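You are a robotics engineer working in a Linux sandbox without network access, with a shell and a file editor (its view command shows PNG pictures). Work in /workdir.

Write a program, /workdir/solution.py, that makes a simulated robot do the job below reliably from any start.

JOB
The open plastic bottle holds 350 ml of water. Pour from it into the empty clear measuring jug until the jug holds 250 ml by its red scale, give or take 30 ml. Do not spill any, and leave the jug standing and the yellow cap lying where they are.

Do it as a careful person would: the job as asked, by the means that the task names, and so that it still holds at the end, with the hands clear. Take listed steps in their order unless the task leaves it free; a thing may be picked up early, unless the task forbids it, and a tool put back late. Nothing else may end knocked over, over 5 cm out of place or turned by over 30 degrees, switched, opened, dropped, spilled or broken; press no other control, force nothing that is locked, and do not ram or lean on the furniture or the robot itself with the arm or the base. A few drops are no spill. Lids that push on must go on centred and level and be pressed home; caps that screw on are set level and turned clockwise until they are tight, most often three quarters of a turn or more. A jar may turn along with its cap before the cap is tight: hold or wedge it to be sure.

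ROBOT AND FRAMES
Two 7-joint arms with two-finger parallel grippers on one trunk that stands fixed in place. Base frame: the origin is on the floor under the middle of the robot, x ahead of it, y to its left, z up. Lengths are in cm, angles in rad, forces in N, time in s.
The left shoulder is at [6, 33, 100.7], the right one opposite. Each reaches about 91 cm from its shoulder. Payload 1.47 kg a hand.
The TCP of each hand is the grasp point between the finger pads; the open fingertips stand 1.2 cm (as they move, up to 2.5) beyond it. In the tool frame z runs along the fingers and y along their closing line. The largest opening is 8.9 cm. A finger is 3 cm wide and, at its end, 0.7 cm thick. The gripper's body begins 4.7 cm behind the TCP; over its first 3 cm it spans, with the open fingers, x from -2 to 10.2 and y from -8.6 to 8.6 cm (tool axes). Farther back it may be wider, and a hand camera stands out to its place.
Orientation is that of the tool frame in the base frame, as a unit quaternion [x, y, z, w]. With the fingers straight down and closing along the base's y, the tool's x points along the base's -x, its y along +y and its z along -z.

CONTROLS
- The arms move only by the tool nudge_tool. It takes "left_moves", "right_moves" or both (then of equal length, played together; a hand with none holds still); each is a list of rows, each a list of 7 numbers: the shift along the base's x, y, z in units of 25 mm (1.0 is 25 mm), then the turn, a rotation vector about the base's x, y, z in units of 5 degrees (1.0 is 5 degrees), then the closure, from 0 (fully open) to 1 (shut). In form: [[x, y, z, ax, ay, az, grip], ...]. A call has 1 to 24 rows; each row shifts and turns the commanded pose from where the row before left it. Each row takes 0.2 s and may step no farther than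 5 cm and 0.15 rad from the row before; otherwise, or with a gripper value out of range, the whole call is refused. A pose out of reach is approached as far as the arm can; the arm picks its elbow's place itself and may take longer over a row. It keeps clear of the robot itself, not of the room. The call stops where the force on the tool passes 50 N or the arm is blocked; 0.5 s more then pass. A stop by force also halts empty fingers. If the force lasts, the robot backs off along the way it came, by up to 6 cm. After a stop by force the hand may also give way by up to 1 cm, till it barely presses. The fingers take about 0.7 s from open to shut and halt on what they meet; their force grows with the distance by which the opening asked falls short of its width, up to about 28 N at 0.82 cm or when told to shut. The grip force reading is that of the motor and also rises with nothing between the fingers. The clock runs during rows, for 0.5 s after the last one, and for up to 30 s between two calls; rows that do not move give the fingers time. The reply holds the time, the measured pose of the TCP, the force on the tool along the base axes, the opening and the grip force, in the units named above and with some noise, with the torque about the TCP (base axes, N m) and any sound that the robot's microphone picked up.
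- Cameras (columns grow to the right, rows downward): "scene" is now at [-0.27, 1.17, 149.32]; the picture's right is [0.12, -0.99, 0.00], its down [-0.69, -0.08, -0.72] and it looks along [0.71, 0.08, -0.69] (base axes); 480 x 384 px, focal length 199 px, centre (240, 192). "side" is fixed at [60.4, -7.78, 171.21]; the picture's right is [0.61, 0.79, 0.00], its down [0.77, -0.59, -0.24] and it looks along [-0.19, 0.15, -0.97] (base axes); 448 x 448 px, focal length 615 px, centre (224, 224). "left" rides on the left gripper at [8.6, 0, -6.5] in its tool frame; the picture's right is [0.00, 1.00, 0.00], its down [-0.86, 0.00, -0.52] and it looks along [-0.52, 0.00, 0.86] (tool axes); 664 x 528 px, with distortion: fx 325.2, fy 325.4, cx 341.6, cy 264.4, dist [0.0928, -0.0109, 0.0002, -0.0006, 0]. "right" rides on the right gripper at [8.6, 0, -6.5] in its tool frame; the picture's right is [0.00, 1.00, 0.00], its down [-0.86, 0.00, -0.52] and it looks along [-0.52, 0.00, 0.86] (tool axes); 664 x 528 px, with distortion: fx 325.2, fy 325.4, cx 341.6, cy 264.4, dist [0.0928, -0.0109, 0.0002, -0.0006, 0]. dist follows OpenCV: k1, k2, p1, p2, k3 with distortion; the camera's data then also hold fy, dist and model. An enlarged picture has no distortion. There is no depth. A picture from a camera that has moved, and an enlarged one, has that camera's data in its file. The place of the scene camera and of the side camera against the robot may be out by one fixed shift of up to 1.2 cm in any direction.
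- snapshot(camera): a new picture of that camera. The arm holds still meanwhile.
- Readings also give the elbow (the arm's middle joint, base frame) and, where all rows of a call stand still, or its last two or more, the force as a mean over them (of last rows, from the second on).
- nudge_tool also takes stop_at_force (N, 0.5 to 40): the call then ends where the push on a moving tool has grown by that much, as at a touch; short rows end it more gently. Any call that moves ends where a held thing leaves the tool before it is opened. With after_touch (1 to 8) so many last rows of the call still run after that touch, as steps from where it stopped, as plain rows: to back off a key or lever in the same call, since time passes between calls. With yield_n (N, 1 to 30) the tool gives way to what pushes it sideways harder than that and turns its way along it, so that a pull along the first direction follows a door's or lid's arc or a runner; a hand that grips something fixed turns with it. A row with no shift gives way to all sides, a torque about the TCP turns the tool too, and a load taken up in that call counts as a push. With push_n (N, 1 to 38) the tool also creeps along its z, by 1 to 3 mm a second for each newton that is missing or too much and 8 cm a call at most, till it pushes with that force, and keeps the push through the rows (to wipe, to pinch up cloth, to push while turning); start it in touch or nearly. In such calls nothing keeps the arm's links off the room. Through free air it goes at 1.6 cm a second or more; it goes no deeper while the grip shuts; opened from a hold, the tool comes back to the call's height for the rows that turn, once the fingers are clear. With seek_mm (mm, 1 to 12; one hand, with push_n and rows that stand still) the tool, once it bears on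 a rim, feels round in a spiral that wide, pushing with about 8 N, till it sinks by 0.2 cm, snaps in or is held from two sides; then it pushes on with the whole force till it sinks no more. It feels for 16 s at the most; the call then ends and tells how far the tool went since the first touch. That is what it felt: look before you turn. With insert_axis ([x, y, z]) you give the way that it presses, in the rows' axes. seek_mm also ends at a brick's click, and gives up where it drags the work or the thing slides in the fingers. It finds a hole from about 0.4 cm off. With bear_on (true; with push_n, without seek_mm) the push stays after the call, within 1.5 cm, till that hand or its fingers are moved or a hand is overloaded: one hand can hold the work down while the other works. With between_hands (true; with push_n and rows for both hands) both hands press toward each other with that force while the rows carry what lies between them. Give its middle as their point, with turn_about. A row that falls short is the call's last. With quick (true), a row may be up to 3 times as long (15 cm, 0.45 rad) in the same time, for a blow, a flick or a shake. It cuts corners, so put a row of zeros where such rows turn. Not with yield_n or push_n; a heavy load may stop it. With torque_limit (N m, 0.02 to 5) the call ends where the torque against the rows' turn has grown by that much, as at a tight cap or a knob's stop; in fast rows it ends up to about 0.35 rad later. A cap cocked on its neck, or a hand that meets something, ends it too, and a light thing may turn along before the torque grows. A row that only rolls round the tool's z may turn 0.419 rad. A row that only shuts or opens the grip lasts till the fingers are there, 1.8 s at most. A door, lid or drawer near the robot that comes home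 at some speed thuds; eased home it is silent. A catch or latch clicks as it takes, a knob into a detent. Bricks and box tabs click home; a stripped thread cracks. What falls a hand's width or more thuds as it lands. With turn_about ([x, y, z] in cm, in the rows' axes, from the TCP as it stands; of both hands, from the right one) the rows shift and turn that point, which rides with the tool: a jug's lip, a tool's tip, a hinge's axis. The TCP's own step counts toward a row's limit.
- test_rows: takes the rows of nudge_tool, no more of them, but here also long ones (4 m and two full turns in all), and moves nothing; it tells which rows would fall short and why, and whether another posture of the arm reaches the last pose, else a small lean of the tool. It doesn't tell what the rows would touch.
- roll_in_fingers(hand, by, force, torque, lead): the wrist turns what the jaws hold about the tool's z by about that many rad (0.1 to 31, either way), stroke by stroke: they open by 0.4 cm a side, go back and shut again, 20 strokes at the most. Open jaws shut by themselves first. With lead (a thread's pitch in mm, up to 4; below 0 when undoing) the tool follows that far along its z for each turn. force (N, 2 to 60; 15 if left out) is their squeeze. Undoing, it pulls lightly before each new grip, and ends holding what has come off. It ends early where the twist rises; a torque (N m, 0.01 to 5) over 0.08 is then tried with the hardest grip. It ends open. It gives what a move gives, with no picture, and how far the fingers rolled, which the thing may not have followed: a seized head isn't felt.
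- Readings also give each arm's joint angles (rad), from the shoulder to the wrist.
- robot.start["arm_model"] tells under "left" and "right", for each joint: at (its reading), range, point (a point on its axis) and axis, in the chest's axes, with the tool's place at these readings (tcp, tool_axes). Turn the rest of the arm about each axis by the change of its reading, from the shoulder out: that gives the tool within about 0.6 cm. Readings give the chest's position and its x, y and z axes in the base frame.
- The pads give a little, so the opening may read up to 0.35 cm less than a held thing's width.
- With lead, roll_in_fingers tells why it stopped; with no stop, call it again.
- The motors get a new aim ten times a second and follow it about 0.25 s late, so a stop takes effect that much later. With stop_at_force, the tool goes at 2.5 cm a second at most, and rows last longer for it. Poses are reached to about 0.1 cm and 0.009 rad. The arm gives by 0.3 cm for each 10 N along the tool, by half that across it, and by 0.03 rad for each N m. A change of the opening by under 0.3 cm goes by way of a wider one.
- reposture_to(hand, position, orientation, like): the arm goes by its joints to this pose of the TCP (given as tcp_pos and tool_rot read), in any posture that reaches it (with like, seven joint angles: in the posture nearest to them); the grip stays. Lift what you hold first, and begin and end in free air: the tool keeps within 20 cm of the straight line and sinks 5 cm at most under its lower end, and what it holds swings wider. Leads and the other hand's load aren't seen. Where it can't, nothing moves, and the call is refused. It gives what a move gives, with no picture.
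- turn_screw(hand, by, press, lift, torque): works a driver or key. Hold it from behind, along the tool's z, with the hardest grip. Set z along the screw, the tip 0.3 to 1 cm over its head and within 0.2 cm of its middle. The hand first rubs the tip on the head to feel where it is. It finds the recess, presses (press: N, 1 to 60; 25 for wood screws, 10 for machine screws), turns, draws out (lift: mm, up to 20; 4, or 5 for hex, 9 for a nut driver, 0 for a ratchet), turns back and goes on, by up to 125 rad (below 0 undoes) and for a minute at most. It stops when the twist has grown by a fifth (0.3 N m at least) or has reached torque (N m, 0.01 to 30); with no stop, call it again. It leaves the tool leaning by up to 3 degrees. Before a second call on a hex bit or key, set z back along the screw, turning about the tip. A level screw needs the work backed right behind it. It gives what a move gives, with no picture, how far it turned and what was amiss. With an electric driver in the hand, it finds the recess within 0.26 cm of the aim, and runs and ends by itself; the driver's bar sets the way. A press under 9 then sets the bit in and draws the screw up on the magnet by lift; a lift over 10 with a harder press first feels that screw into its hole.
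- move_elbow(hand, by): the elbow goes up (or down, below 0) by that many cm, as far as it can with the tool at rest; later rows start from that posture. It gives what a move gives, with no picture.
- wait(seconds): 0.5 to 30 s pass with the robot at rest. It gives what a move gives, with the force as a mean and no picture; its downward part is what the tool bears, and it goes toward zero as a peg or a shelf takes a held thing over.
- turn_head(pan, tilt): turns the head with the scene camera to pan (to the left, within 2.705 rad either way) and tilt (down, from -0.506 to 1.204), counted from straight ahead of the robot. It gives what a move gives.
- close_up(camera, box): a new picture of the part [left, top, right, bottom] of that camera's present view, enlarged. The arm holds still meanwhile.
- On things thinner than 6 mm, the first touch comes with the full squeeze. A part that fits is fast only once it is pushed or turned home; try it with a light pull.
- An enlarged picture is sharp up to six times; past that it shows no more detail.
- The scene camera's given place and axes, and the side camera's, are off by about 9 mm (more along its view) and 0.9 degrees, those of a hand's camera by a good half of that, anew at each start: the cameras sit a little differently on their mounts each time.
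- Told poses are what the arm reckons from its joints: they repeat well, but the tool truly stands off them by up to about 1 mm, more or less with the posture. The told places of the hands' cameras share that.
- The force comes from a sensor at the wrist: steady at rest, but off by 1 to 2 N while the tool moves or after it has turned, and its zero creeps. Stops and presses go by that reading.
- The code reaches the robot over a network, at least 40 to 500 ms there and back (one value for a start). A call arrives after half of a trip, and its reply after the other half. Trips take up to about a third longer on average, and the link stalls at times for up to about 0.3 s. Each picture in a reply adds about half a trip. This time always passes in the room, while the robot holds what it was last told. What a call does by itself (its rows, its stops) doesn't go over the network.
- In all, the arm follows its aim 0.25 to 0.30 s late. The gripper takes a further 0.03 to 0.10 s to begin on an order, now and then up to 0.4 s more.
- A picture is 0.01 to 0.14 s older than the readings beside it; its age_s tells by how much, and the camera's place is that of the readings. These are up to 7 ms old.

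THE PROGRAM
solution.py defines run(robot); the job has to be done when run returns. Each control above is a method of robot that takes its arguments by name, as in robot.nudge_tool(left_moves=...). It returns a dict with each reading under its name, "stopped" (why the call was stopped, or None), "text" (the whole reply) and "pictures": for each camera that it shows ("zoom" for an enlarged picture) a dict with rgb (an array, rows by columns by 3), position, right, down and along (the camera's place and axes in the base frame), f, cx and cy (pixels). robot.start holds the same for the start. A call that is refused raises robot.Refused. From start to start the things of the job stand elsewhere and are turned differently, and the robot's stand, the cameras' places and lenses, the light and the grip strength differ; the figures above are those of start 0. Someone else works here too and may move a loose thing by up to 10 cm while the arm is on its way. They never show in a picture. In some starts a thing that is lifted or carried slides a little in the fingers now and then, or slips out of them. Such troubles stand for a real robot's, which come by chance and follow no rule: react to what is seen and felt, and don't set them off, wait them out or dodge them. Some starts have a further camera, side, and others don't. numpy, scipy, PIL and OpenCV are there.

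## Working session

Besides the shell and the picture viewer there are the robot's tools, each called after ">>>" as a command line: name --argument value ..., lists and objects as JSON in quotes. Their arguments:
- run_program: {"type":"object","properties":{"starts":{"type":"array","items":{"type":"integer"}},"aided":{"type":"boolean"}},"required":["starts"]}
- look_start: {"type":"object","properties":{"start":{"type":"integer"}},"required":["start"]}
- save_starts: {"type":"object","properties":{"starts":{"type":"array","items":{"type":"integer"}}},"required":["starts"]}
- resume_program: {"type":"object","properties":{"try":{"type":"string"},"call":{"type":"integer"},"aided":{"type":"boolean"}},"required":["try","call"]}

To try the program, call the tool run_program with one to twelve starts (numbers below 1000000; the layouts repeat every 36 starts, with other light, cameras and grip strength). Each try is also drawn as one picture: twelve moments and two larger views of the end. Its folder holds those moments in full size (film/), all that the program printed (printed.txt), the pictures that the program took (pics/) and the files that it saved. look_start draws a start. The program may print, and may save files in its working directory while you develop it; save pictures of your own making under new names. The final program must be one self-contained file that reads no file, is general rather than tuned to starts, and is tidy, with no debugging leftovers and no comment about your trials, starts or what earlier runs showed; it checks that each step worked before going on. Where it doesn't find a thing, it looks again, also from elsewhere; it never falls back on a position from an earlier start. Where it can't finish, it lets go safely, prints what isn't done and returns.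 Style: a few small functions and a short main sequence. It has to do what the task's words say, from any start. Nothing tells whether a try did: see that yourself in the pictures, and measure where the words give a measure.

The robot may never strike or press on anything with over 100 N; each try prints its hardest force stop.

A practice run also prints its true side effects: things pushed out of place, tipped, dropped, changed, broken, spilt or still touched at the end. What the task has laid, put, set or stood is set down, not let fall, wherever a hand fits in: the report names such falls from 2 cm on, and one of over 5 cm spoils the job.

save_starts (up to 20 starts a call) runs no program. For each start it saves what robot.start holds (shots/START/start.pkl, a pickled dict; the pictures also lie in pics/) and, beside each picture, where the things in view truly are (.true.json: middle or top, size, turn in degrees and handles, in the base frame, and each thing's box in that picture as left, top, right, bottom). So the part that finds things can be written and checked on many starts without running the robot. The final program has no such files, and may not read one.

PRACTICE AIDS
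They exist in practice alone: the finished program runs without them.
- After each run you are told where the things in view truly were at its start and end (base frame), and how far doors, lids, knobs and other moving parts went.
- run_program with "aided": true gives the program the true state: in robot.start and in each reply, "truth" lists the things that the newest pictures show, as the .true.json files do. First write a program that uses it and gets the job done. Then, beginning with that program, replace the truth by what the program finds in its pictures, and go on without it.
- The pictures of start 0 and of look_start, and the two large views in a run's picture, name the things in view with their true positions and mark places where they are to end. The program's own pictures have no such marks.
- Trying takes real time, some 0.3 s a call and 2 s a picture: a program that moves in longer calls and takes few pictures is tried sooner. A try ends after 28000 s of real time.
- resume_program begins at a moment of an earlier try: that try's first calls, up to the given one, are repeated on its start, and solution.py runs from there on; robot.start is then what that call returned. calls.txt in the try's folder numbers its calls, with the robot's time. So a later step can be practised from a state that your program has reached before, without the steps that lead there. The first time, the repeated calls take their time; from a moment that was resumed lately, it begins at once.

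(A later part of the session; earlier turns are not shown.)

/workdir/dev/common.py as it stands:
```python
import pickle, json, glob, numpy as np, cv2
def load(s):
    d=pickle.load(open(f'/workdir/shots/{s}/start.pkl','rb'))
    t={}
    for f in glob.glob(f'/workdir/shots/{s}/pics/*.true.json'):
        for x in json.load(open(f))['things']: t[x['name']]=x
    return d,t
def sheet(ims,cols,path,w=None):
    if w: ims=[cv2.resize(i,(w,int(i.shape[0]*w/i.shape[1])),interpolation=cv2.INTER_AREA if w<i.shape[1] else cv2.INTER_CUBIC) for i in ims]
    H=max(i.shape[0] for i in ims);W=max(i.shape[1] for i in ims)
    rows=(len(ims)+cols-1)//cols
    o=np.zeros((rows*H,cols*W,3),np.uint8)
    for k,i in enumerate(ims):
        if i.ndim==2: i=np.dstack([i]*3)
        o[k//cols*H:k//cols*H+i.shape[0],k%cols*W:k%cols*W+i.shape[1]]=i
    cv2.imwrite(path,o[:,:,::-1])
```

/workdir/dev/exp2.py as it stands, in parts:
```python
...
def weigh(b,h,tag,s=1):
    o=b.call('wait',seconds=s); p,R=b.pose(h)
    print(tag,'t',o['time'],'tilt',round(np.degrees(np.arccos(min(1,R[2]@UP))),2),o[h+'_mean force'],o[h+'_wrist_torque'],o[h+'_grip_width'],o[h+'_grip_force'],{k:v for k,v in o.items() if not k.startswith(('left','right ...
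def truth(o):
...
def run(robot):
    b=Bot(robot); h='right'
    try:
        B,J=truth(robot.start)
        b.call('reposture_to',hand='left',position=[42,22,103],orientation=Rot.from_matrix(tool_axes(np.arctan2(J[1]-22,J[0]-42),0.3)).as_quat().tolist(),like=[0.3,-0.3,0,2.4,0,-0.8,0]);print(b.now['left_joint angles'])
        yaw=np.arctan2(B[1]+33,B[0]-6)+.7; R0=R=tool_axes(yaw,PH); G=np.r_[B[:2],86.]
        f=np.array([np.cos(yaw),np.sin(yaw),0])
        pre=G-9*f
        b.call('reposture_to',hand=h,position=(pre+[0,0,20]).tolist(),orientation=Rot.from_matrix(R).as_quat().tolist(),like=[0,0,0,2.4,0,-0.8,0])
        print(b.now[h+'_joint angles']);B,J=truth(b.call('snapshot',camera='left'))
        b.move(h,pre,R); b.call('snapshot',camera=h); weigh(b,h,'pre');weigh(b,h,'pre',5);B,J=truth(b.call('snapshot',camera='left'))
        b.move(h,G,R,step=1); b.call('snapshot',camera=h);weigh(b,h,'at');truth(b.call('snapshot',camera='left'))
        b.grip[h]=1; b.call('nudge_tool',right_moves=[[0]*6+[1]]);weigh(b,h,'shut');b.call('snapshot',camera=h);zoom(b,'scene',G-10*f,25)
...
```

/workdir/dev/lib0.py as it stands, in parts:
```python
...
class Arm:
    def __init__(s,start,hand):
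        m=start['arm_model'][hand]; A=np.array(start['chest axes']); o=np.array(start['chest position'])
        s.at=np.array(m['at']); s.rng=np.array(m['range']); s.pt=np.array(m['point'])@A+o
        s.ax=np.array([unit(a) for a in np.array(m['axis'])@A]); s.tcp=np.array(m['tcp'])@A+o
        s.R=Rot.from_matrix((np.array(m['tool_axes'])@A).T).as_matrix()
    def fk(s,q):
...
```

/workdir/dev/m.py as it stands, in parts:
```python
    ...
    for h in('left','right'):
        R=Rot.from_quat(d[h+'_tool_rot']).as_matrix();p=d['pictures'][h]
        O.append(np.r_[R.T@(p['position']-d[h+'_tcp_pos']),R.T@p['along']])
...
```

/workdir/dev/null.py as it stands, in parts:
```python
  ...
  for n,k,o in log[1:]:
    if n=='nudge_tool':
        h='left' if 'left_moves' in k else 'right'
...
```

View /tmp/a.png

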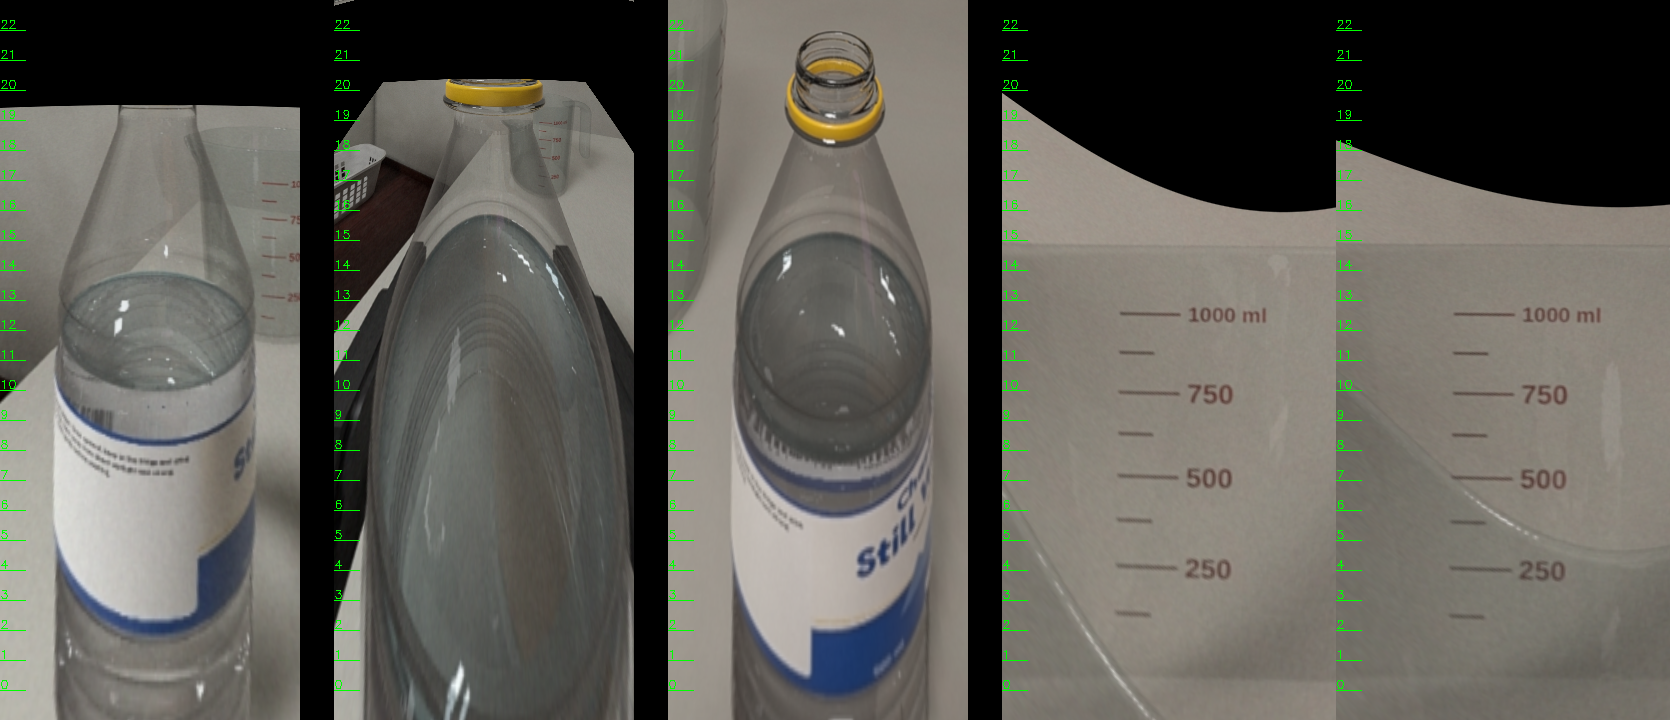

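```bash
cd /workdir/dev; cat > p1_head.py <<'E'
"""Pour 250 ml from the open bottle into the measuring jug, then stand the bottle back.

One hand holds the bottle from the side and rolls it over the jug in small steps, while the
head camera (or the idle hand's) follows the jug, the bottle's neck and the water level.
Lengths are in cm and angles in rad. A pose is a pair (TCP position, tool axes as columns).
"""
import cv2
import numpy as np
from scipy.ndimage import map_coordinates, maximum_filter
from scipy.spatial.transform import Rotation

TARGET_ML = 250
TABLE_Z = 75.0
UP = np.array([0.0, 0.0, 1.0])

BOTTLE_RADIUS, BOTTLE_HEIGHT = 3.2, 21.3
RING_HEIGHT = 19.9                   # the yellow ring on the bottle's neck
JUG_REACH, JUG_HEIGHT = 10.2, 14.5   # the reach takes in the handle, wherever it points

GRIP_HEIGHT = 9.5                    # on the bottle, well below its shoulder
GRIP_PITCH = np.radians(12)          # keeps the wrist off the table and the camera off the neck
LIFT = 3.0                           # clears the cap
POUR_Z = TABLE_Z + 19.0              # TCP height at which the lower finger clears the handle
DRY_TILT, BRINK_TILT, MAX_TILT = np.radians([62, 78, 99])


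class Trouble(Exception):
    """A step did not work."""


# ---------------------------------------------------------------- geometry

def turn(vector):
    return cv2.Rodrigues(np.asarray(vector, float))[0]


def heading(angle):
    return np.array([np.cos(angle), np.sin(angle), 0.0])


def bearing(vector):
    return np.arctan2(vector[1], vector[0])


def apart(a, b):
    return np.linalg.norm((a - b)[..., :2], axis=-1)


def difference(a, b):
    """Shift and rotation vector that lead from pose a to pose b."""
    return b[0] - a[0], cv2.Rodrigues(b[1] @ a[1].T)[0].ravel()


def subdivide(poses, stride, swing):
    """The path through the poses, in steps of at most that length and angle."""
    path = [poses[0]]
    for a, b in zip(poses, poses[1:]):
        shift, spin = difference(a, b)
        count = int(max(np.linalg.norm(shift) / stride, np.linalg.norm(spin) / swing)) + 1
        path += [(a[0] + shift * k / count, turn(spin * k / count) @ a[1]) for k in range(1, count + 1)]
    return path


def side_on(yaw, pitch=GRIP_PITCH):
    """Tool axes with the fingers towards yaw and pitched down, the camera on top."""
    z = np.cos(pitch) * heading(yaw) - np.sin(pitch) * UP
    y = heading(yaw - np.pi / 2)
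    return np.column_stack([np.cross(y, z), y, z])


# ---------------------------------------------------------------- the arms

class Arm:
    """One arm: its kinematic model, its latest readings and its checked moves."""

    REST = np.array([0.0, -0.55, 0.6, 1.75, 0.0, 1.45, -2.55])   # camera on the table, head's view free

    def __init__(self, robot, name):
        self.robot, self.name, self.readings, self.closure = robot, name, robot.start, 0.0
        self.side = 1 if name == "left" else -1
        model = {key: np.array(value) for key, value in robot.start["arm_model"][name].items()}
        origin, axes = np.array(robot.start["chest position"]), np.array(robot.start["chest axes"])
        self.links = list(zip(origin + model["point"] @ axes, model["axis"] @ axes, model["at"]))
        self.tool = origin + model["tcp"] @ axes, (model["tool_axes"] @ axes).T
        self.limits = (model["range"] + [0.08, -0.08]).T
        self.shoulder = self.links[0][0]

    def read(self, what):
        return np.array(self.readings[f"{self.name}_{what}"])

    def pose(self):
        return self.read("tcp_pos"), Rotation.from_quat(self.read("tool_rot")).as_matrix()

    def holds_bottle(self):
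        return self.closure > 0 and abs(self.read("grip_width") - 2 * BOTTLE_RADIUS) < 1.0

    def chain(self, joints):
        """Tool pose, joint positions and joint axes at these joint angles."""
        axes, shift, points, hinges = np.eye(3), np.zeros(3), [], []
        for (point, hinge, zero), angle in zip(self.links, joints):
            points.append(axes @ point + shift)
            hinges.append(axes @ hinge)
            axes = axes @ turn(hinge * (angle - zero))
            shift = points[-1] - axes @ point
        return (axes @ self.tool[0] + shift, axes @ self.tool[1]), np.array(points), np.array(hinges)

    def solve(self, pose, joints):
        """Joint angles that reach the pose with the least motion, as the arm does; else None."""
        for _ in range(40):
            now, points, hinges = self.chain(joints)
            shift, spin = difference(now, pose)
            error = np.concatenate([shift, 30 * spin])
            if np.linalg.norm(error) < 0.1:
                return joints if np.all((self.limits[0] < joints) & (joints < self.limits[1])) else None
            jacobian = np.vstack([np.cross(hinges, now[0] - points).T, 30 * hinges.T])
            step = jacobian.T @ np.linalg.solve(jacobian @ jacobian.T + np.eye(6), error)
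            joints = joints + step / max(1.0, abs(step).max() / 0.3)
        return None

    def rehearse(self, poses, joints):
        """The postures along a path through the poses; None if the arm can't follow it."""
        postures = []
        for pose in subdivide(poses, 3.0, 0.15):
            joints = self.solve(pose, joints)
            if joints is None:
                return None
            postures.append(joints)
        return postures

    def call(self, control, **arguments):
        self.readings = getattr(self.robot, control)(**arguments)
        return self.readings["stopped"]

    def nudge(self, poses, stride, swing, **limits):
        """Move through the poses; returns why the robot stopped early, or None."""
        path = subdivide([self.pose(), *poses], stride, swing)
        rows = [np.r_[shift / 2.5, np.degrees(spin) / 5, self.closure].tolist()
                for shift, spin in map(difference, path, path[1:])]
        for first in range(0, len(rows), 24):
            stopped = self.call("nudge_tool", **{f"{self.name}_moves": rows[first:first + 24]}, **limits)
            if stopped:
                return stopped
        return None

    def move(self, *poses, stride=2.0, swing=0.06, **limits):
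        self.confirm(poses[-1], self.nudge(poses, stride, swing, **limits))

    def take_posture(self, joints):
        pose = self.chain(joints)[0]
        self.confirm(pose, self.call("reposture_to", hand=self.name, position=pose[0].tolist(), like=joints.tolist(),
                                     orientation=Rotation.from_matrix(pose[1]).as_quat().tolist()))

    def confirm(self, pose, stopped):
        shift, spin = difference(self.pose(), pose)
        if stopped or np.linalg.norm(shift) > 0.8 or np.linalg.norm(spin) > 0.05:
            raise Trouble(f"the {self.name} hand did not get there: {stopped or 'it fell short'}")

    def grip(self, closure):
        self.closure = closure
        self.call("nudge_tool", **{f"{self.name}_moves": [[0, 0, 0, 0, 0, 0, closure]] * 2})

    def weigh(self, seconds=1.0):
        """Downward load on the hand in grams, from an arbitrary zero."""
        self.call("wait", seconds=seconds)
        return -self.read("mean force")[2] * 102


E
cat > p3_plan.py <<'E'
# ---------------------------------------------------------------- planning

# Balls (x, y, z, radius) in the tool frame that cover the hand, and the bottle's lower half in it.
HAND_BALLS = np.array([[0, 4.5, 0, 1.8], [0, -4.5, 0, 1.8], [0, 6.3, -6, 2.5], [0, -6.3, -6, 2.5],
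                       [0, 0, -10, 5.5], [0, 0, -16, 5], [0, 0, -23, 5.5], [8.5, 0, -8, 3]])
BOTTLE_BALLS = np.array([[-9, 0, 2, BOTTLE_RADIUS], [0, 0, 0, BOTTLE_RADIUS]])
HALF_WIDTH = 47.0   # the room beside the robot is not known to be free beyond this


def crowding(arm, postures, things, balls=HAND_BALLS):
    """Cost of how near the arm comes to the table, the room, its own base and things (foot, radius, height)."""
    worst = 0.0
    for joints in postures:
        (tcp, axes), points, _ = arm.chain(joints)
        centres = np.vstack([tcp + balls[:, :3] @ axes.T, np.linspace(points[4], points[3], 5)])
        radii = np.r_[balls[:, 3], 5, 6, 6, 6, 8]
        gaps = [centres[:, 2] - TABLE_Z, HALF_WIDTH + 2 - abs(centres[:, 1])]
        for foot, radius, height in [*things, (arm.shoulder - 25 * UP, 8, 30)]:
            gaps.append(np.maximum(apart(centres, foot) - radius, centres[:, 2] - foot[2] - height))
        stretch = max(0.0, 1.0 - joints[3])
        worst = max(worst, max(0.0, 2 - np.min(gaps - radii)) + stretch)
    return worst


def approach_poses(bottle, yaw):
    """From above and behind the bottle down to the grip, with the neck in view on the way."""
    return [(bottle + (GRIP_HEIGHT + above) * UP - back * heading(yaw), side_on(yaw, pitch))
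            for back, above, pitch in ((11, 25, 0.55), (9, 7, GRIP_PITCH), (4.5, 3.2, GRIP_PITCH), (0.2, 0, GRIP_PITCH))]


def pour_pose(arm, jug, yaw, tilt):
    """Upright the bottle hangs low beside the jug; from DRY_TILT on its mouth is over the jug's middle."""
    early = max(0.0, 1 - tilt / DRY_TILT)
    yaw += arm.side * 0.3 * early
    inward = heading(yaw - arm.side * np.pi / 2)
    distance = 1.5 + (BOTTLE_HEIGHT - GRIP_HEIGHT) + 5 * early
    height = POUR_Z - early ** 2 * (POUR_Z - TABLE_Z - GRIP_HEIGHT - LIFT)
    return np.r_[(jug - distance * inward)[:2], height], turn(tilt * np.cross(UP, inward)) @ side_on(yaw)


def tilt_poses(arm, jug, yaw, first, last):
    return [pour_pose(arm, jug, yaw, tilt) for tilt in np.linspace(first, last, int(abs(last - first) / 0.25) + 2)]


def cheapest(options):
    return min(options, key=lambda option: option[0], default=None)


def plan_carry(arm, joints, begin, end, jug):
    """(cost, poses, last posture) of the best way past the jug: direct, round its near side or over it."""
    front = jug + 23 * heading(bearing(arm.shoulder - jug))
    round_it = [(np.r_[front[:2], end[0][2]], turn(difference(begin, end)[1] / 2) @ begin[1])]
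    over_it = [(position + (JUG_HEIGHT + 2) * UP, axes) for position, axes in (begin, end)]
    options = []
    for detour, via in ((0.0, []), (0.3, round_it), (1.5, over_it)):
        if options and cheapest(options)[0] <= detour:
            break
        postures = arm.rehearse([begin, *via, end], joints)
        if postures:
            cost = crowding(arm, postures[1:], [(jug, JUG_REACH, JUG_HEIGHT)], np.vstack([HAND_BALLS, BOTTLE_BALLS]))
            options.append((detour + cost, [*via, end], postures[-1]))
    return cheapest(options)


def plan_pour(arm, joints, begin, jug):
    """(cost, yaw, carrying poses) of the best side to pour from, or None."""
    options = []
    for swerve in (0.0, 0.2, -0.2, 0.4, -0.4, 0.6):
        if options and cheapest(options)[0] <= abs(swerve):
            break
        yaw = bearing(jug - arm.shoulder) + arm.side * swerve
        poses = tilt_poses(arm, jug, yaw, 0.0, MAX_TILT)
        carry = plan_carry(arm, joints, begin, poses[0], jug)
        postures = carry and arm.rehearse(poses, carry[2])
        if postures:
            options.append((abs(swerve) + carry[0] + crowding(arm, postures, []), yaw, carry[1]))
    return cheapest(options)


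def plan_grips(arm, bottle, jug):
    """(cost, yaw, postures from the grip back up) of each side that the bottle can be taken from."""
    options = []
    for swerve in np.arange(-1.5, 1.6, 0.25):
        yaw = bearing(bottle - arm.shoulder) + swerve
        poses = approach_poses(bottle, yaw)[::-1]
        plane = bearing(bottle - 25 * heading(yaw) - arm.shoulder)
        elbow_up = np.array([-arm.side * plane, 0.7, 0, 1.7, 0, -0.9, 0])
        first = arm.rehearse([(bottle - 25 * (heading(yaw) - heading(plane)) + GRIP_HEIGHT * UP, side_on(plane)),
                              poses[0]], elbow_up)
        postures = first and arm.rehearse(poses, first[-1])
        if postures:
            cost = 0.5 * abs(swerve) + crowding(arm, postures, [(jug, JUG_REACH, JUG_HEIGHT)])
            options.append((cost, yaw, postures))
    return sorted(options, key=lambda option: option[0])


def plan_job(arms, bottle, jug):
    """The arm, grip yaw and first posture that suit both the bottle and the jug best."""
    options = []
    for arm in arms:
        for cost, yaw, postures in plan_grips(arm, bottle, jug)[:3]:
            if options and cheapest(options)[0] <= cost:
                break
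            position, axes = approach_poses(bottle, yaw)[-1]
            pour = plan_pour(arm, postures[0], (position + LIFT * UP, axes), jug)
            if pour:
                options.append((cost + pour[0], arm, yaw, postures[-1]))
    if not options:
        raise Trouble("neither hand reaches both the bottle and the jug")
    return cheapest(options)
E
sed -i 's/BOTTLE_BALLS = np.array(\[\[-9, 0, 2,/BOTTLE_BALLS = np.array([[-7, 0, 1.5,/' p3_plan.py
cat > tplan.py <<'E'
from common import *
import time,sys,types
exec(open('p1_head.py').read()+open('p3_plan.py').read())
np.set_printoptions(precision=2,suppress=True,linewidth=200)
def places(t):
    j=t['measuring jug'];a=np.radians(j['yaw'])
    return np.r_[t['water bottle']['centre'][:2],75],np.r_[j['centre'][:2],75]-1.45*heading(a)
if __name__=='__main__':
  for s in range(36):
    d,t=load(s);r=types.SimpleNamespace(start=d);arms=[Arm(r,'right'),Arm(r,'left')]
    if s==0:
        for a in arms: (p,R),P,_=a.chain(a.REST);print(p,R[:,2],R[:,1],P[3],P[4],p+R@[8.6,0,-6.5],R@[-.516,0,.857])
    B,J=places(t);t0=time.time()
    try: c,a,yaw,q=plan_job(arms,B,J)
    except Trouble as e: print(s,e,B,J,[len(plan_grips(a,B,J)) for a in arms]);continue
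    t1=time.time()-t0
    P=approach_poses(B,yaw);qs=a.rehearse(P,q);p,R=P[-1];po=plan_pour(a,qs[-1],(p+LIFT*UP,R),J)
    qq=a.rehearse([(p+LIFT*UP,R)]+po[2]+tilt_poses(a,J,po[1],0,MAX_TILT),qs[-1])
    print(s,a.name,'c%.2f'%c,'g%.2f'%(yaw-bearing(B-a.shoulder)),'p%.1f'%(a.side*(po[1]-bearing(J-a.shoulder))),len(po[2]),qs[-1],qq[-1],'%.1fs'%t1)
E
python3 tplan.py
```

```text
[ 35.73  -6.74 125.64] [ 0.48 -0.03 -0.88] [ 0.01  1.   -0.03] [ -5.59 -30.04 127.94] [ 18.29 -10.22 144.37] [ 25.06  -6.6  127.2 ] [ 0.86 -0.02 -0.5 ]
[ 35.72   6.76 125.63] [ 0.48  0.03 -0.88] [-0.01  1.    0.03] [ -5.61  30.03 127.94] [ 18.29  10.22 144.36] [ 25.06   6.61 127.2 ] [ 0.86  0.02 -0.5 ]
0 right c1.59 g0.50 p-0.0 1 [ 0.13  0.85 -0.07  2.26 -0.87 -1.38  0.06] [ 0.82  0.96 -0.49  1.93  0.11 -1.24 -1.36] 1.5s
1 left c2.11 g-0.75 p0.4 1 [ 0.25  0.85 -0.13  2.26 -1.26 -1.44  0.06] [ 0.56  0.93 -0.46  2.    0.81 -1.16 -1.66] 2.3s
2 left c1.94 g-0.50 p0.0 2 [ 0.58  0.83 -0.12  2.38 -0.87 -1.47  0.01] [ 0.65  1.31 -0.96  1.61  0.22 -0.99 -0.92] 1.4s
3 right c1.66 g0.00 p-0.0 1 [ 0.28  1.52 -0.    0.7   0.   -0.44 -0.  ] [ 0.84  1.35 -0.77  1.23  0.25 -0.82 -1.15] 0.5s
4 right c1.47 g-0.25 p-0.0 1 [ 0.58  0.83  0.13  2.37  0.43 -1.45 -0.07] [ 0.81  1.24 -0.68  1.41  0.21 -0.92 -1.21] 2.0sTraceback (most recent call last):
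  File "/workdir/dev/tplan.py", line 17, in <module>
    P=approach_poses(B,yaw);qs=a.rehearse(P,q);p,R=P[-1];po=plan_pour(a,qs[-1],(p+LIFT*UP,R),J)
                                                                        ~~^^^^
TypeError: 'NoneType' object is not subscriptable
```

```bash
cd /workdir/dev; cat > t2.py <<'E'
from tplan import *
def terms(arm,postures,things,balls=HAND_BALLS):
    G=[]
    for joints in postures:
        (tcp, axes), points, _ = arm.chain(joints)
        centres = np.vstack([tcp + balls[:, :3] @ axes.T, np.linspace(points[4], points[3], 5)])
        radii = np.r_[balls[:, 3], 5, 6, 6, 6, 8]
        gaps = [centres[:, 2] - TABLE_Z, HALF_WIDTH + 2 - abs(centres[:, 1])]
        for foot, radius, height in [*things, (arm.shoulder - 25 * UP, 8, 30)]:
            gaps.append(np.maximum(apart(centres, foot) - radius, centres[:, 2] - foot[2] - height))
        G.append((gaps-radii).min(1))
    return np.min(G,0)
for s in(0,5,30):
    d,t=load(s);r=types.SimpleNamespace(start=d);arms=[Arm(r,'right'),Arm(r,'left')];B,J=places(t)
    for a in arms:
        for c,yaw,qs in plan_grips(a,B,J)[:4]:
            print(s,a.name,'%.2f'%c,'%.2f'%(yaw-bearing(B-a.shoulder)),terms(a,qs,[(J,10.2,14.5)]),qs[0],qs[-1],a.chain(qs[-1])[1][3])
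            p,R=approach_poses(B,yaw)[-1];po=plan_pour(a,qs[0],(p+LIFT*UP,R),J)
            if po:
                q1=a.rehearse([(p+LIFT*UP,R)]+po[2],qs[0]);q2=a.rehearse(tilt_poses(a,J,po[1],0,MAX_TILT),q1[-1])
                print('     %.2f'%po[0],terms(a,q1,[(J,10.2,14.5)],np.vstack([HAND_BALLS,BOTTLE_BALLS])),terms(a,q2,[]))
E
python3 t2.py
```

```text
0 right 0.25 0.50 [2.2  2.54 5.03 6.14] [ 0.11  0.85 -0.05  2.26 -0.87 -1.37  0.05] [ 0.06 -0.09 -0.27  2.15 -1.95 -0.97  1.31] [  8.6  -34.25 130.32]
     1.34 [ 2.14 10.3   0.66  7.75] [ 5.2  16.06  7.35]
0 right 0.38 0.25 [2.19 5.58 3.92 1.74] [ 0.26  0.82 -0.03  2.4  -0.45 -1.44 -0.01] [ 0.14 -0.35 -0.21  2.35 -1.99 -0.63  1.56] [  1.13 -34.76 130.  ]
     1.34 [ 2.14 13.74  0.66  7.01] [ 5.19 16.74  7.39]
0 right 0.39 -0.25 [2.19 5.38 2.02 1.74] [ 0.61  0.82  0.03  2.4   0.45 -1.44  0.01] [ 0.74 -0.35  0.21  2.35  1.99 -0.63 -1.56] [  1.54 -35.62 130.  ]
     1.34 [ 2.14 18.04  0.66  7.01] [ 5.2  18.04  7.52]
0 right 0.84 -0.50 [ 2.2  10.77  1.41  6.13] [ 0.76  0.85  0.05  2.26  0.87 -1.37 -0.05] [ 0.81 -0.09  0.27  2.15  1.95 -0.97 -1.31] [  6.73 -30.23 130.32]
     1.54 [ 2.14 21.3   0.66  7.78] [ 5.19 21.3   6.86]
0 left 0.76 0.75 [ 3.23 25.37  1.61  7.14] [ 1.17  1.14 -0.08  1.46  1.36 -1.12 -0.53] [ 1.13  0.54  0.19  1.31  1.97 -1.24 -1.45] [ 13.48  15.08 123.26]
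     2.84 [ 2.12 11.02  0.66  7.1 ] [ 5.38 13.82  6.51]
0 left 1.16 0.50 [ 2.42 18.75  1.09  6.83] [ 1.06  0.99 -0.04  1.82  0.91 -1.12 -0.24] [ 1.08  0.23  0.15  1.75  1.93 -0.92 -1.46] [ 10.8   22.25 128.03]
     2.84 [ 2.14 10.79  0.66  6.85] [ 5.34 14.02  6.52]
0 left 3.09 0.25 [ 2.23 12.66 -0.96  6.6 ] [ 0.9   0.92 -0.01  2.01  0.45 -1.17 -0.08] [ 1.06 -0.    0.06  2.01  1.92 -0.58 -1.61] [  8.31  28.34 130.  ]
     4.00 [ 2.14 10.65 -0.96  6.65] [ 5.31 14.15  6.56]
0 left 4.66 0.00 [ 2.2   6.33 -2.66  5.49] [ 0.72  0.9  -0.    2.07 -0.   -1.2  -0.  ] [ 0.72 -0.26 -0.    2.48 -0.   -0.1   0.  ] [  4.1   34.67 130.35]
     4.00 [ 2.14 10.5  -2.66  7.03] [ 5.29 14.16  6.51]
5 right 0.38 -0.75 [ 2.2  11.42 25.07  6.85] [ 0.82  0.83  0.16  2.4   1.29 -1.5   0.04] [ 0.77 -0.08  0.47  2.17  2.1  -1.31 -1.1 ] [  6.08 -29.58 130.26]
     1.34 [ 2.14 18.58  0.66  7.25] [ 5.2  18.58 12.51]
5 right 8.70 0.75 [ 2.2  -6.33 26.83  6.86] [-0.04  0.83 -0.16  2.4  -1.29 -1.5  -0.04] [ 0.01 -0.08 -0.47  2.17 -2.1  -1.31  1.1 ] [  8.47 -35.36 130.26]
     1.34 [2.14 4.07 0.66 7.25] [ 5.23 17.8  12.48]
5 left 0.00 0.00 [ 2.19  4.68 22.56  4.07] [ 0.88  0.88  0.    2.13  0.   -1.24 -0.  ] [ 0.88 -0.32  0.    2.53  0.   -0.09 -0.  ] [  3.25  36.32 130.15]
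     1.84 [ 2.14 15.47  0.66  7.  ] [ 5.19 15.47 10.46]
5 left 0.12 -0.25 [ 2.21  9.53 20.9   6.09] [ 0.7   0.9   0.    2.08 -0.45 -1.21  0.07] [ 0.56 -0.05 -0.09  2.07 -1.91 -0.59  1.58] [  9.32  31.47 130.23]
     1.78 [ 2.14 13.65  0.52  7.27] [ 5.3  13.97 10.91]
5 left 0.12 0.25 [ 2.21 11.56 24.43  6.09] [ 1.06  0.9  -0.    2.08  0.45 -1.21 -0.07] [ 1.21 -0.05  0.09  2.07  1.91 -0.59 -1.58] [  6.84  29.44 130.23]
     1.84 [ 2.14 15.47  0.66  7.02] [ 5.21 15.47 10.57]
5 left 0.25 -0.50 [ 2.35 12.31 17.71  6.67] [ 0.54  0.96  0.03  1.89 -0.89 -1.16  0.21] [ 0.51  0.18 -0.17  1.82 -1.92 -0.92  1.42] [ 15.41  28.69 128.6 ]
     1.71 [ 2.14 11.23  0.59  7.58] [ 5.24 13.97 10.82]
30 left 0.12 -0.25 [ 2.19  4.72 37.45  3.02] [ 0.84  0.83 -0.03  2.35 -0.44 -1.4   0.  ] [ 0.73 -0.29 -0.2   2.31 -1.96 -0.62  1.55] [  4.06  36.11 130.25]
     1.59 [ 2.14 18.7   0.61  7.2 ] [ 5.24 18.7  13.25]
30 left 0.12 0.25 [ 2.19  4.87 40.48  3.02] [ 1.19  0.83  0.03  2.35  0.44 -1.4  -0.  ] [ 1.31 -0.29  0.2   2.31  1.96 -0.62 -1.55] [  4.09  36.13 130.25]
     1.71 [ 2.14 18.69  0.49  7.18] [ 5.21 18.69 13.23]
30 left 0.25 -0.50 [ 2.22  9.32 34.2   6.96] [ 0.69  0.86 -0.04  2.2  -0.87 -1.33  0.08] [ 0.65 -0.04 -0.25  2.1  -1.94 -0.96  1.32] [  9.91  31.68 130.19]
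     1.55 [ 2.14 18.32  0.65  7.77] [ 5.27 18.7  13.24]
30 left 0.25 0.50 [ 2.22 12.09 41.18  6.95] [ 1.34  0.86  0.04  2.2   0.87 -1.33 -0.08] [ 1.39 -0.04  0.25  2.1   1.94 -0.96 -1.32] [  5.42  28.91 130.19]
     1.77 [ 2.13 18.69  0.43  7.76] [ 5.2  18.69 13.22]
```

```bash
cd /workdir/dev; python3 - <<'E'
from tplan import *
d,t=load(0);a=Arm(types.SimpleNamespace(start=d),'left')
R=turn([0,0,-.09])@turn([0,-.45,0])@np.diag([-1.,1,-1])
q=a.solve((np.array([33,26,123.]),R),np.array([0.0,-0.65,0.35,1.8,0.1,1.5,-2.7]));print(q,a.chain(q)[1][3:5])
s=open('p1_head.py').read()
s=s.replace('[0.0, -0.55, 0.6, 1.75, 0.0, 1.45, -2.55]',str([round(float(x),2) for x in q]));open('p1_head.py','w').write(s)
s=open('p3_plan.py').read()
s=s.replace('+ 5 * early','+ 7 * early').replace('(11, 25, 0.55)','(11, 24, 0.4)')
s=s.replace("gaps = [centres[:, 2] - TABLE_Z, HALF_WIDTH + 2 - abs(centres[:, 1])]","gaps = [centres[:, 2] - TABLE_Z, HALF_WIDTH - abs(centres[:, 1]),\n                np.linalg.norm(centres - idle_hand, axis=1) - 14]")
s=s.replace("    worst = 0.0\n","    idle_hand = arm.chain(arm.REST)[0][0] * [1, -1, 1] + [-4, 0, 6]\n    worst = 0.0\n").replace('HALF_WIDTH = 47.0','HALF_WIDTH = 48.0')
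open('p3_plan.py','w').write(s)
E
sed -i 's/qs=a.rehearse(P,q);p,R=P\[-1\];/qs=a.rehearse(P,q)\n    if qs is None: print(s,"fwd fail");continue\n    p,R=P[-1];/' tplan.py; python3 tplan.py
```

```text
[ 35.73  -6.74 125.64] [ 0.48 -0.03 -0.88] [ 0.01  1.   -0.03] [ -5.59 -30.04 127.94] [ 18.29 -10.22 144.37] [ 25.06  -6.6  127.2 ] [ 0.86 -0.02 -0.5 ]
[ 35.72   6.76 125.63] [ 0.48  0.03 -0.88] [-0.01  1.    0.03] [ -5.61  30.03 127.94] [ 18.29  10.22 144.36] [ 25.06   6.61 127.2 ] [ 0.86  0.02 -0.5 ]
0 right c1.59 g0.50 p-0.0 1 [ 0.13  0.85 -0.07  2.26 -0.87 -1.38  0.06] [ 0.82  0.96 -0.49  1.93  0.11 -1.24 -1.36] 1.3s
1 left c2.11 g-0.75 p0.4 1 [ 0.25  0.85 -0.13  2.26 -1.26 -1.44  0.06] [ 0.56  0.93 -0.46  2.    0.81 -1.16 -1.66] 2.3s
2 left c1.94 g-0.50 p0.0 2 [ 0.58  0.83 -0.12  2.38 -0.87 -1.47  0.01] [ 0.65  1.31 -0.96  1.61  0.22 -0.99 -0.92] 1.5s
3 right c1.66 g0.00 p-0.0 1 [ 0.28  1.52 -0.    0.7   0.   -0.44 -0.  ] [ 0.84  1.35 -0.77  1.23  0.25 -0.82 -1.15] 0.5s
4 right c1.47 g-0.25 p-0.0 1 [ 0.58  0.83  0.13  2.37  0.43 -1.45 -0.07] [ 0.81  1.24 -0.68  1.41  0.21 -0.92 -1.21] 2.0s
5 fwd fail
6 right c1.45 g0.00 p-0.0 1 [ 0.2   0.95 -0.    1.93  0.   -1.11  0.  ] [ 0.5   1.47 -0.89  1.01  0.31 -0.69 -1.07] 1.3s
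7 left c2.49 g0.50 p0.6 2 [ 1.25  0.85  0.07  2.26  0.87 -1.38 -0.06] [ 1.04  0.87 -0.48  2.16  1.16 -1.21 -1.73] 1.3s
8 right c1.57 g0.00 p0.2 1 [ 0.6   0.85 -0.    2.26  0.   -1.33  0.  ] [ 1.01  1.61 -1.12  0.97  0.92 -0.45 -1.34] 2.2s
9 right c1.81 g0.00 p0.2 1 [ 0.21  0.84  0.    2.31 -0.   -1.36 -0.  ] [ 1.02  1.68 -1.19  0.73  1.26 -0.37 -1.63] 2.6s
10 right c1.84 g0.00 p0.2 2 [ 0.6   0.98 -0.    1.86 -0.   -1.06  0.  ] [ 0.73  1.2  -0.85  1.79  0.52 -0.93 -1.2 ] 2.4s
11 right c2.18 g0.00 p0.2 1 [ 0.28  1.45 -0.    0.85 -0.   -0.51  0.  ] [ 0.69  1.86 -1.97  0.68  0.76 -0.07 -0.42] 0.8s
12 right c1.53 g0.00 p-0.0 1 [ 0.34  0.85 -0.    2.25  0.   -1.32  0.  ] [ 0.61  1.56 -0.95  0.81  0.38 -0.58 -1.07] 2.2s
13 right c2.15 g-0.75 p0.2 1 [ 0.76  0.85  0.14  2.29  1.26 -1.46 -0.04] [ 0.98  1.8  -1.54  0.81  1.21 -0.24 -1.23] 1.8s
14 left c1.84 g0.00 p0.2 2 [ 0.46  0.88  0.    2.14 -0.   -1.24 -0.  ] [ 0.62  1.59 -1.15  1.1   0.8  -0.48 -1.19] 2.7s
15 left c1.79 g0.50 p0.2 1 [ 0.84  0.82  0.13  2.4   0.87 -1.49 -0.  ] [ 0.87  1.58 -1.09  1.01  0.88 -0.48 -1.34] 3.0s
16 right c1.72 g-0.50 p0.2 1 [ 0.76  0.82  0.13  2.4   0.87 -1.49 -0.  ] [ 0.75  1.31 -0.88  1.54  0.59 -0.79 -1.24] 2.0s
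17 right c1.65 g0.00 p0.2 1 [ 0.56  0.86 -0.    2.22  0.   -1.3   0.  ] [ 0.78  1.76 -1.46  0.9   1.   -0.3  -1.09] 1.9s
18 right c1.72 g0.75 p-0.0 1 [ 0.25  0.84 -0.15  2.32 -1.26 -1.47  0.02] [ 0.8   1.28 -0.79  1.43  0.22 -0.92 -1.11] 1.5s
19 right c1.97 g0.00 p0.2 2 [ 0.42  0.99 -0.    1.83 -0.   -1.04  0.  ] [ 0.76  1.74 -1.41  0.87  1.07 -0.31 -1.21] 2.1s
20 right c2.40 g0.50 p0.4 1 [ 0.17  0.83 -0.12  2.38 -0.87 -1.47  0.01] [ 0.81  0.84 -0.29  2.1   0.75 -1.3  -1.72] 0.9s
21 right c1.59 g0.00 p0.2 1 [-0.03  0.88  0.    2.13  0.   -1.24 -0.  ] [ 0.65  1.54 -0.95  0.95  0.91 -0.52 -1.52] 0.9s
22 fwd fail
23 left c1.84 g0.25 p0.2 1 [ 0.5   0.84  0.1   2.32  0.43 -1.41 -0.07] [ 0.72  1.82 -1.6   0.83  1.12 -0.22 -1.08] 2.2s
24 left c1.79 g0.50 p0.2 1 [ 1.14  0.82  0.14  2.41  0.87 -1.49  0.  ] [ 0.84  1.49 -1.11  1.41  0.62 -0.63 -1.03] 1.1s
25 right c1.76 g0.25 p0.2 1 [ 0.4   0.83 -0.14  2.39 -0.43 -1.47  0.07] [ 0.9   1.23 -0.83  1.67  0.55 -0.88 -1.25] 1.7s
26 left c1.84 g0.00 p0.2 2 [ 0.76  0.87  0.    2.2  -0.   -1.28  0.  ] [ 0.63  1.7  -1.39  1.09  0.75 -0.38 -0.89] 2.3s
27 right c1.59 g-0.50 p-0.0 1 [ 0.53  0.83  0.12  2.38  0.87 -1.47 -0.01] [ 0.67  1.37 -0.78  1.18  0.26 -0.79 -1.14] 1.8s
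28 left c1.84 g0.00 p0.2 2 [ 0.55  0.94  0.    1.96  0.   -1.13  0.  ] [ 0.65  1.63 -1.22  1.08  0.82 -0.45 -1.13] 2.0s
29 right c1.54 g0.00 p0.2 1 [ 0.57  0.86 -0.    2.2   0.   -1.29  0.  ] [ 0.99  1.45 -0.94  1.21  0.73 -0.62 -1.33] 2.0s
30 left c1.72 g-0.25 p0.2 1 [ 0.93  0.83 -0.12  2.34 -0.43 -1.42  0.07] [ 0.73  1.76 -1.52  1.07  0.67 -0.33 -0.7 ] 1.6s
31 right c1.83 g0.00 p0.2 1 [ 0.44  1.   -0.    1.82 -0.   -1.04  0.  ] [ 0.88  1.87 -1.82  0.78  0.94 -0.14 -0.71] 2.3s
32 left c1.84 g0.00 p0.2 2 [ 0.76  1.18  0.    1.41 -0.   -0.8   0.  ] [ 0.78  1.32 -0.96  1.67  0.55 -0.82 -1.11] 2.7s
33 right c1.60 g0.00 p0.2 1 [ 0.08  0.91 -0.    2.07  0.   -1.19  0.  ] [ 0.68  1.58 -1.03  0.94  0.94 -0.48 -1.46] 1.1s
34 left c1.67 g-0.25 p0.2 1 [ 0.56  0.83 -0.11  2.33 -0.43 -1.42  0.07] [ 0.69  1.71 -1.39  1.07  0.77 -0.37 -0.92] 2.5s
35 left c1.84 g0.00 p0.2 2 [ 0.73  0.93 -0.    1.99 -0.   -1.14  0.  ] [ 0.7   1.43 -1.06  1.51  0.59 -0.69 -1.05] 2.8sTraceback (most recent call last):
  File "<stdin>", line 4, in <module>
  File "<string>", line 100, in chain
TypeError: 'NoneType' object is not iterable
```

```bash
cd /workdir/dev; python3 - <<'E'
from tplan import *
d,t=load(0);a=Arm(types.SimpleNamespace(start=d),'left');a.limits=a.limits*2
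for yaw,y,seed in((-.09,26,[0.0,-0.65,0.35,1.8,0.1,1.5,-2.7]),(0,24,[0.3,-0.65,0.15,1.8,-0.2,1.5,-2.6]),(0,24,[0.1,-0.65,0.25,1.8,-0.1,1.5,-2.7])):
  R=turn([0,0,yaw])@turn([0,-.45,0])@np.diag([-1.,1,-1])
  q=a.solve((np.array([34,y,123.]),R),np.array(seed));print(q,a.chain(q)[1][3:5])
s=open('p1_head.py').read()
s=s.replace('[0.0, -0.55, 0.6, 1.75, 0.0, 1.45, -2.55]',str([round(float(x),2) for x in q]));open('p1_head.py','w').write(s)
s=open('p3_plan.py').read()
s=s.replace('+ 5 * early','+ 7 * early').replace('(11, 25, 0.55)','(11, 24, 0.4)')
s=s.replace("gaps = [centres[:, 2] - TABLE_Z, HALF_WIDTH + 2 - abs(centres[:, 1])]","gaps = [centres[:, 2] - TABLE_Z, HALF_WIDTH - abs(centres[:, 1]),\n                np.linalg.norm(centres - idle_hand, axis=1) - 14]")
s=s.replace("    worst = 0.0\n","    idle_hand = arm.chain(arm.REST)[0][0] * [1, -1, 1] + [-4, 0, 6]\n    worst = 0.0\n").replace('HALF_WIDTH = 47.0','HALF_WIDTH = 48.0')
s=s.replace("""        stretch = max(0.0, 1.0 - joints[3])
        worst = max(worst, max(0.0, 2 - np.min(gaps - radii)) + stretch)""","""        stretch = max(0.0, 1.0 - joints[3])
        strain = 4 * max(0.0, 0.25 - abs(arm.limits - joints).min())
        worst = max(worst, max(0.0, 2 - np.min(gaps - radii)) + stretch + strain)""")
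open('p3_plan.py','w').write(s)
E
python3 tplan.py | cut -c1-135
```

```text
[ 0.08 -0.86  0.1   2.11  0.04  1.45 -3.06] [[-12.87  34.05 123.68]
 [ 16.54  28.19 141.95]]
[ 0.38 -0.82  0.04  2.09 -0.15  1.46 -2.74] [[-10.7   39.41 124.48]
 [ 16.95  26.94 142.17]]
[ 0.19 -0.83  0.12  2.09 -0.04  1.45 -2.85] [[-11.98  35.82 124.24]
 [ 16.7   26.16 142.05]]
[ 34.14 -24.12 122.87] [ 0.43 -0.   -0.9 ] [ 0.01  1.   -0.  ] [-11.87 -35.81 124.31] [ 16.9  -26.17 141.99] [ 23.57 -24.06 125.02] [ 0
[ 34.13  24.13 122.87] [ 0.43  0.   -0.9 ] [-0.01  1.    0.  ] [-11.89  35.79 124.31] [ 16.89  26.17 141.98] [ 23.57  24.07 125.01] [ 0
0 right c0.87 g0.25 p-0.0 1 [ 0.3   0.82 -0.07  2.4  -0.44 -1.46  0.02] [ 0.88  0.98 -0.57  1.93  0.12 -1.24 -1.3 ] 0.6s
1 right c1.73 g-0.50 p0.2 1 [ 1.07  0.83  0.09  2.33  0.87 -1.42 -0.03] [ 0.92  1.86 -1.87  0.76  0.84 -0.12 -0.58] 2.5s
2 left c1.48 g0.75 p0.4 1 [ 1.29  0.88  0.09  2.16  1.25 -1.39 -0.13] [ 0.99  1.33 -0.98  1.75  0.98 -0.7  -1.38] 1.4s
3 right c0.32 g0.00 p-0.0 1 [ 0.28  1.52 -0.    0.7   0.   -0.44 -0.  ] [ 0.84  1.35 -0.76  1.23  0.25 -0.82 -1.15] 0.3s
4 right c0.55 g-0.50 p-0.0 1 [ 0.82  0.86  0.05  2.23  0.87 -1.35 -0.07] [ 0.88  1.3  -0.82  1.42  0.23 -0.91 -1.08] 1.6s
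5 left c0.60 g0.00 p0.6 1 [ 0.88  0.88  0.    2.14  0.   -1.24 -0.  ] [ 0.77  1.19 -0.43  1.32  1.35 -1.01 -2.21] 1.7s
6 right c0.20 g0.00 p0.2 1 [ 0.2   0.95 -0.    1.93  0.   -1.11  0.  ] [ 0.7   1.45 -0.93  1.2   0.74 -0.61 -1.34] 0.5s
7 left c2.06 g0.50 p0.6 1 [ 1.25  0.85  0.06  2.26  0.87 -1.37 -0.06] [ 1.05  0.88 -0.49  2.16  1.16 -1.2  -1.72] 1.2s
8 right c0.45 g-0.50 p0.2 1 [ 0.93  0.91  0.    2.04  0.87 -1.24 -0.15] [ 1.03  1.62 -1.18  1.    0.9  -0.44 -1.26] 1.8s
9 right c0.73 g-0.50 p0.2 1 [ 0.54  0.89  0.02  2.1   0.87 -1.27 -0.12] [ 1.04  1.7  -1.24  0.78  1.21 -0.36 -1.52] 2.8s
10 left c0.96 g0.00 p0.2 1 [ 0.42  0.89  0.    2.13 -0.   -1.23 -0.  ] [ 0.85  1.86 -1.83  0.78  0.9  -0.13 -0.67] 2.6s
11 right c1.16 g0.00 p0.2 1 [ 0.28  1.45  0.    0.85 -0.   -0.51  0.  ] [ 0.69  1.85 -1.95  0.69  0.72 -0.07 -0.4 ] 0.7s
12 right c0.42 g-0.25 p-0.0 1 [ 0.51  0.87  0.01  2.2   0.44 -1.29 -0.04] [ 0.61  1.56 -0.98  0.81  0.38 -0.58 -1.05] 1.2s
13 left c1.08 g0.00 p0.6 1 [ 0.84  0.92  0.    2.03 -0.   -1.17 -0.  ] [ 0.74  1.   -0.5   1.86  1.22 -1.09 -1.88] 1.6s
14 left c0.50 g0.00 p0.2 2 [ 0.46  0.88  0.    2.14 -0.   -1.24 -0.  ] [ 0.63  1.6  -1.18  1.11  0.79 -0.48 -1.15] 2.1s
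15 right c0.78 g0.50 p0.4 1 [ 0.42  0.88 -0.03  2.14 -0.87 -1.3   0.11] [ 0.8   1.23 -0.66  1.47  1.04 -0.82 -1.78] 1.1s
16 left c0.75 g0.00 p0.2 1 [ 0.77  0.86  0.    2.21  0.   -1.29  0.  ] [ 0.85  1.81 -1.6   0.9   0.9  -0.24 -0.86] 1.6s
17 left c0.52 g0.00 p0.4 1 [ 0.57  0.86  0.    2.2  -0.   -1.28 -0.  ] [ 0.71  1.43 -0.67  0.97  1.35 -0.69 -2.15] 1.9s
18 left c1.32 g0.50 p0.4 1 [ 1.11  0.84  0.09  2.32  0.87 -1.42 -0.03] [ 1.03  1.16 -0.77  1.81  0.93 -0.88 -1.53] 1.5s
19 right c0.68 g0.00 p0.2 2 [ 0.42  0.99  0.    1.83 -0.   -1.04  0.  ] [ 0.77  1.75 -1.42  0.89  1.03 -0.31 -1.16] 1.2s
20 left c2.80 g0.75 p0.0 2 [ 1.22  1.08 -0.06  1.6   1.32 -1.16 -0.45] [ 1.1   1.26 -1.03  1.96  0.2  -1.19 -0.83] 1.5s
21 right c0.24 g0.00 p0.2 1 [-0.03  0.88 -0.    2.13  0.   -1.24  0.  ] [ 0.66  1.55 -0.98  0.96  0.91 -0.51 -1.48] 0.5s
22 left c0.45 g0.00 p0.0 2 [ 0.83  0.91  0.    2.06  0.   -1.19 -0.  ] [ 0.74  1.42 -1.01  1.34  0.26 -0.84 -0.9 ] 1.4s
23 right c0.50 g0.00 p0.2 2 [ 0.7   0.94 -0.    1.98  0.   -1.14 -0.  ] [ 0.76  1.65 -1.28  1.08  0.8  -0.42 -1.05] 1.5s
24 left c1.49 g-0.75 p0.0 1 [ 0.44  0.87 -0.1   2.2  -1.25 -1.41  0.1 ] [ 0.61  1.46 -1.02  1.21  0.29 -0.76 -0.91] 0.9s
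25 left c0.53 g0.00 p0.0 2 [ 0.7   0.89  0.    2.13  0.   -1.23  0.  ] [ 0.79  1.36 -0.91  1.38  0.25 -0.87 -0.99] 1.3s
26 left c0.60 g0.00 p0.2 2 [ 0.76  0.87  0.    2.2  -0.   -1.28  0.  ] [ 0.63  1.71 -1.4   1.1   0.73 -0.38 -0.86] 2.4s
27 left c0.57 g0.00 p0.0 2 [ 0.83  1.02  0.    1.77  0.   -1.01 -0.  ] [ 0.74  1.38 -0.99  1.42  0.25 -0.88 -0.91] 1.1s
28 left c0.50 g0.00 p0.2 2 [ 0.55  0.94  0.    1.96  0.   -1.13  0.  ] [ 0.66  1.64 -1.24  1.09  0.8  -0.44 -1.09] 1.7s
29 right c0.16 g0.25 p-0.0 1 [ 0.39  0.88  0.    2.15 -0.44 -1.26  0.05] [ 0.78  1.47 -0.91  1.02  0.31 -0.69 -1.05] 0.5s
30 left c0.82 g0.50 p0.2 1 [ 1.34  0.86  0.05  2.2   0.87 -1.34 -0.09] [ 0.73  1.76 -1.51  1.07  0.67 -0.33 -0.7 ] 0.7s
31 right c0.93 g0.00 p0.2 1 [ 0.43  1.   -0.    1.82 -0.   -1.04  0.  ] [ 0.88  1.86 -1.81  0.79  0.9  -0.14 -0.69] 1.6s
32 left c0.79 g0.00 p0.0 2 [ 0.76  1.18  0.    1.41 -0.   -0.8   0.  ] [ 0.61  1.35 -0.99  1.53  0.24 -0.94 -0.9 ] 1.8s
33 right c0.25 g0.00 p0.2 1 [ 0.08  0.91 -0.    2.07  0.   -1.19 -0.  ] [ 0.69  1.59 -1.06  0.95  0.94 -0.47 -1.42] 0.4s
34 left c0.69 g-0.50 p0.2 1 [ 0.33  0.87 -0.04  2.19 -0.87 -1.33  0.09] [ 0.67  1.68 -1.31  1.03  0.85 -0.39 -1.08] 1.7s
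35 left c0.60 g0.00 p0.6 1 [ 0.73  0.93 -0.    1.99 -0.   -1.14 -0.  ] [ 0.53  1.29 -0.4   1.07  1.42 -0.98 -2.37] 2.5s
```

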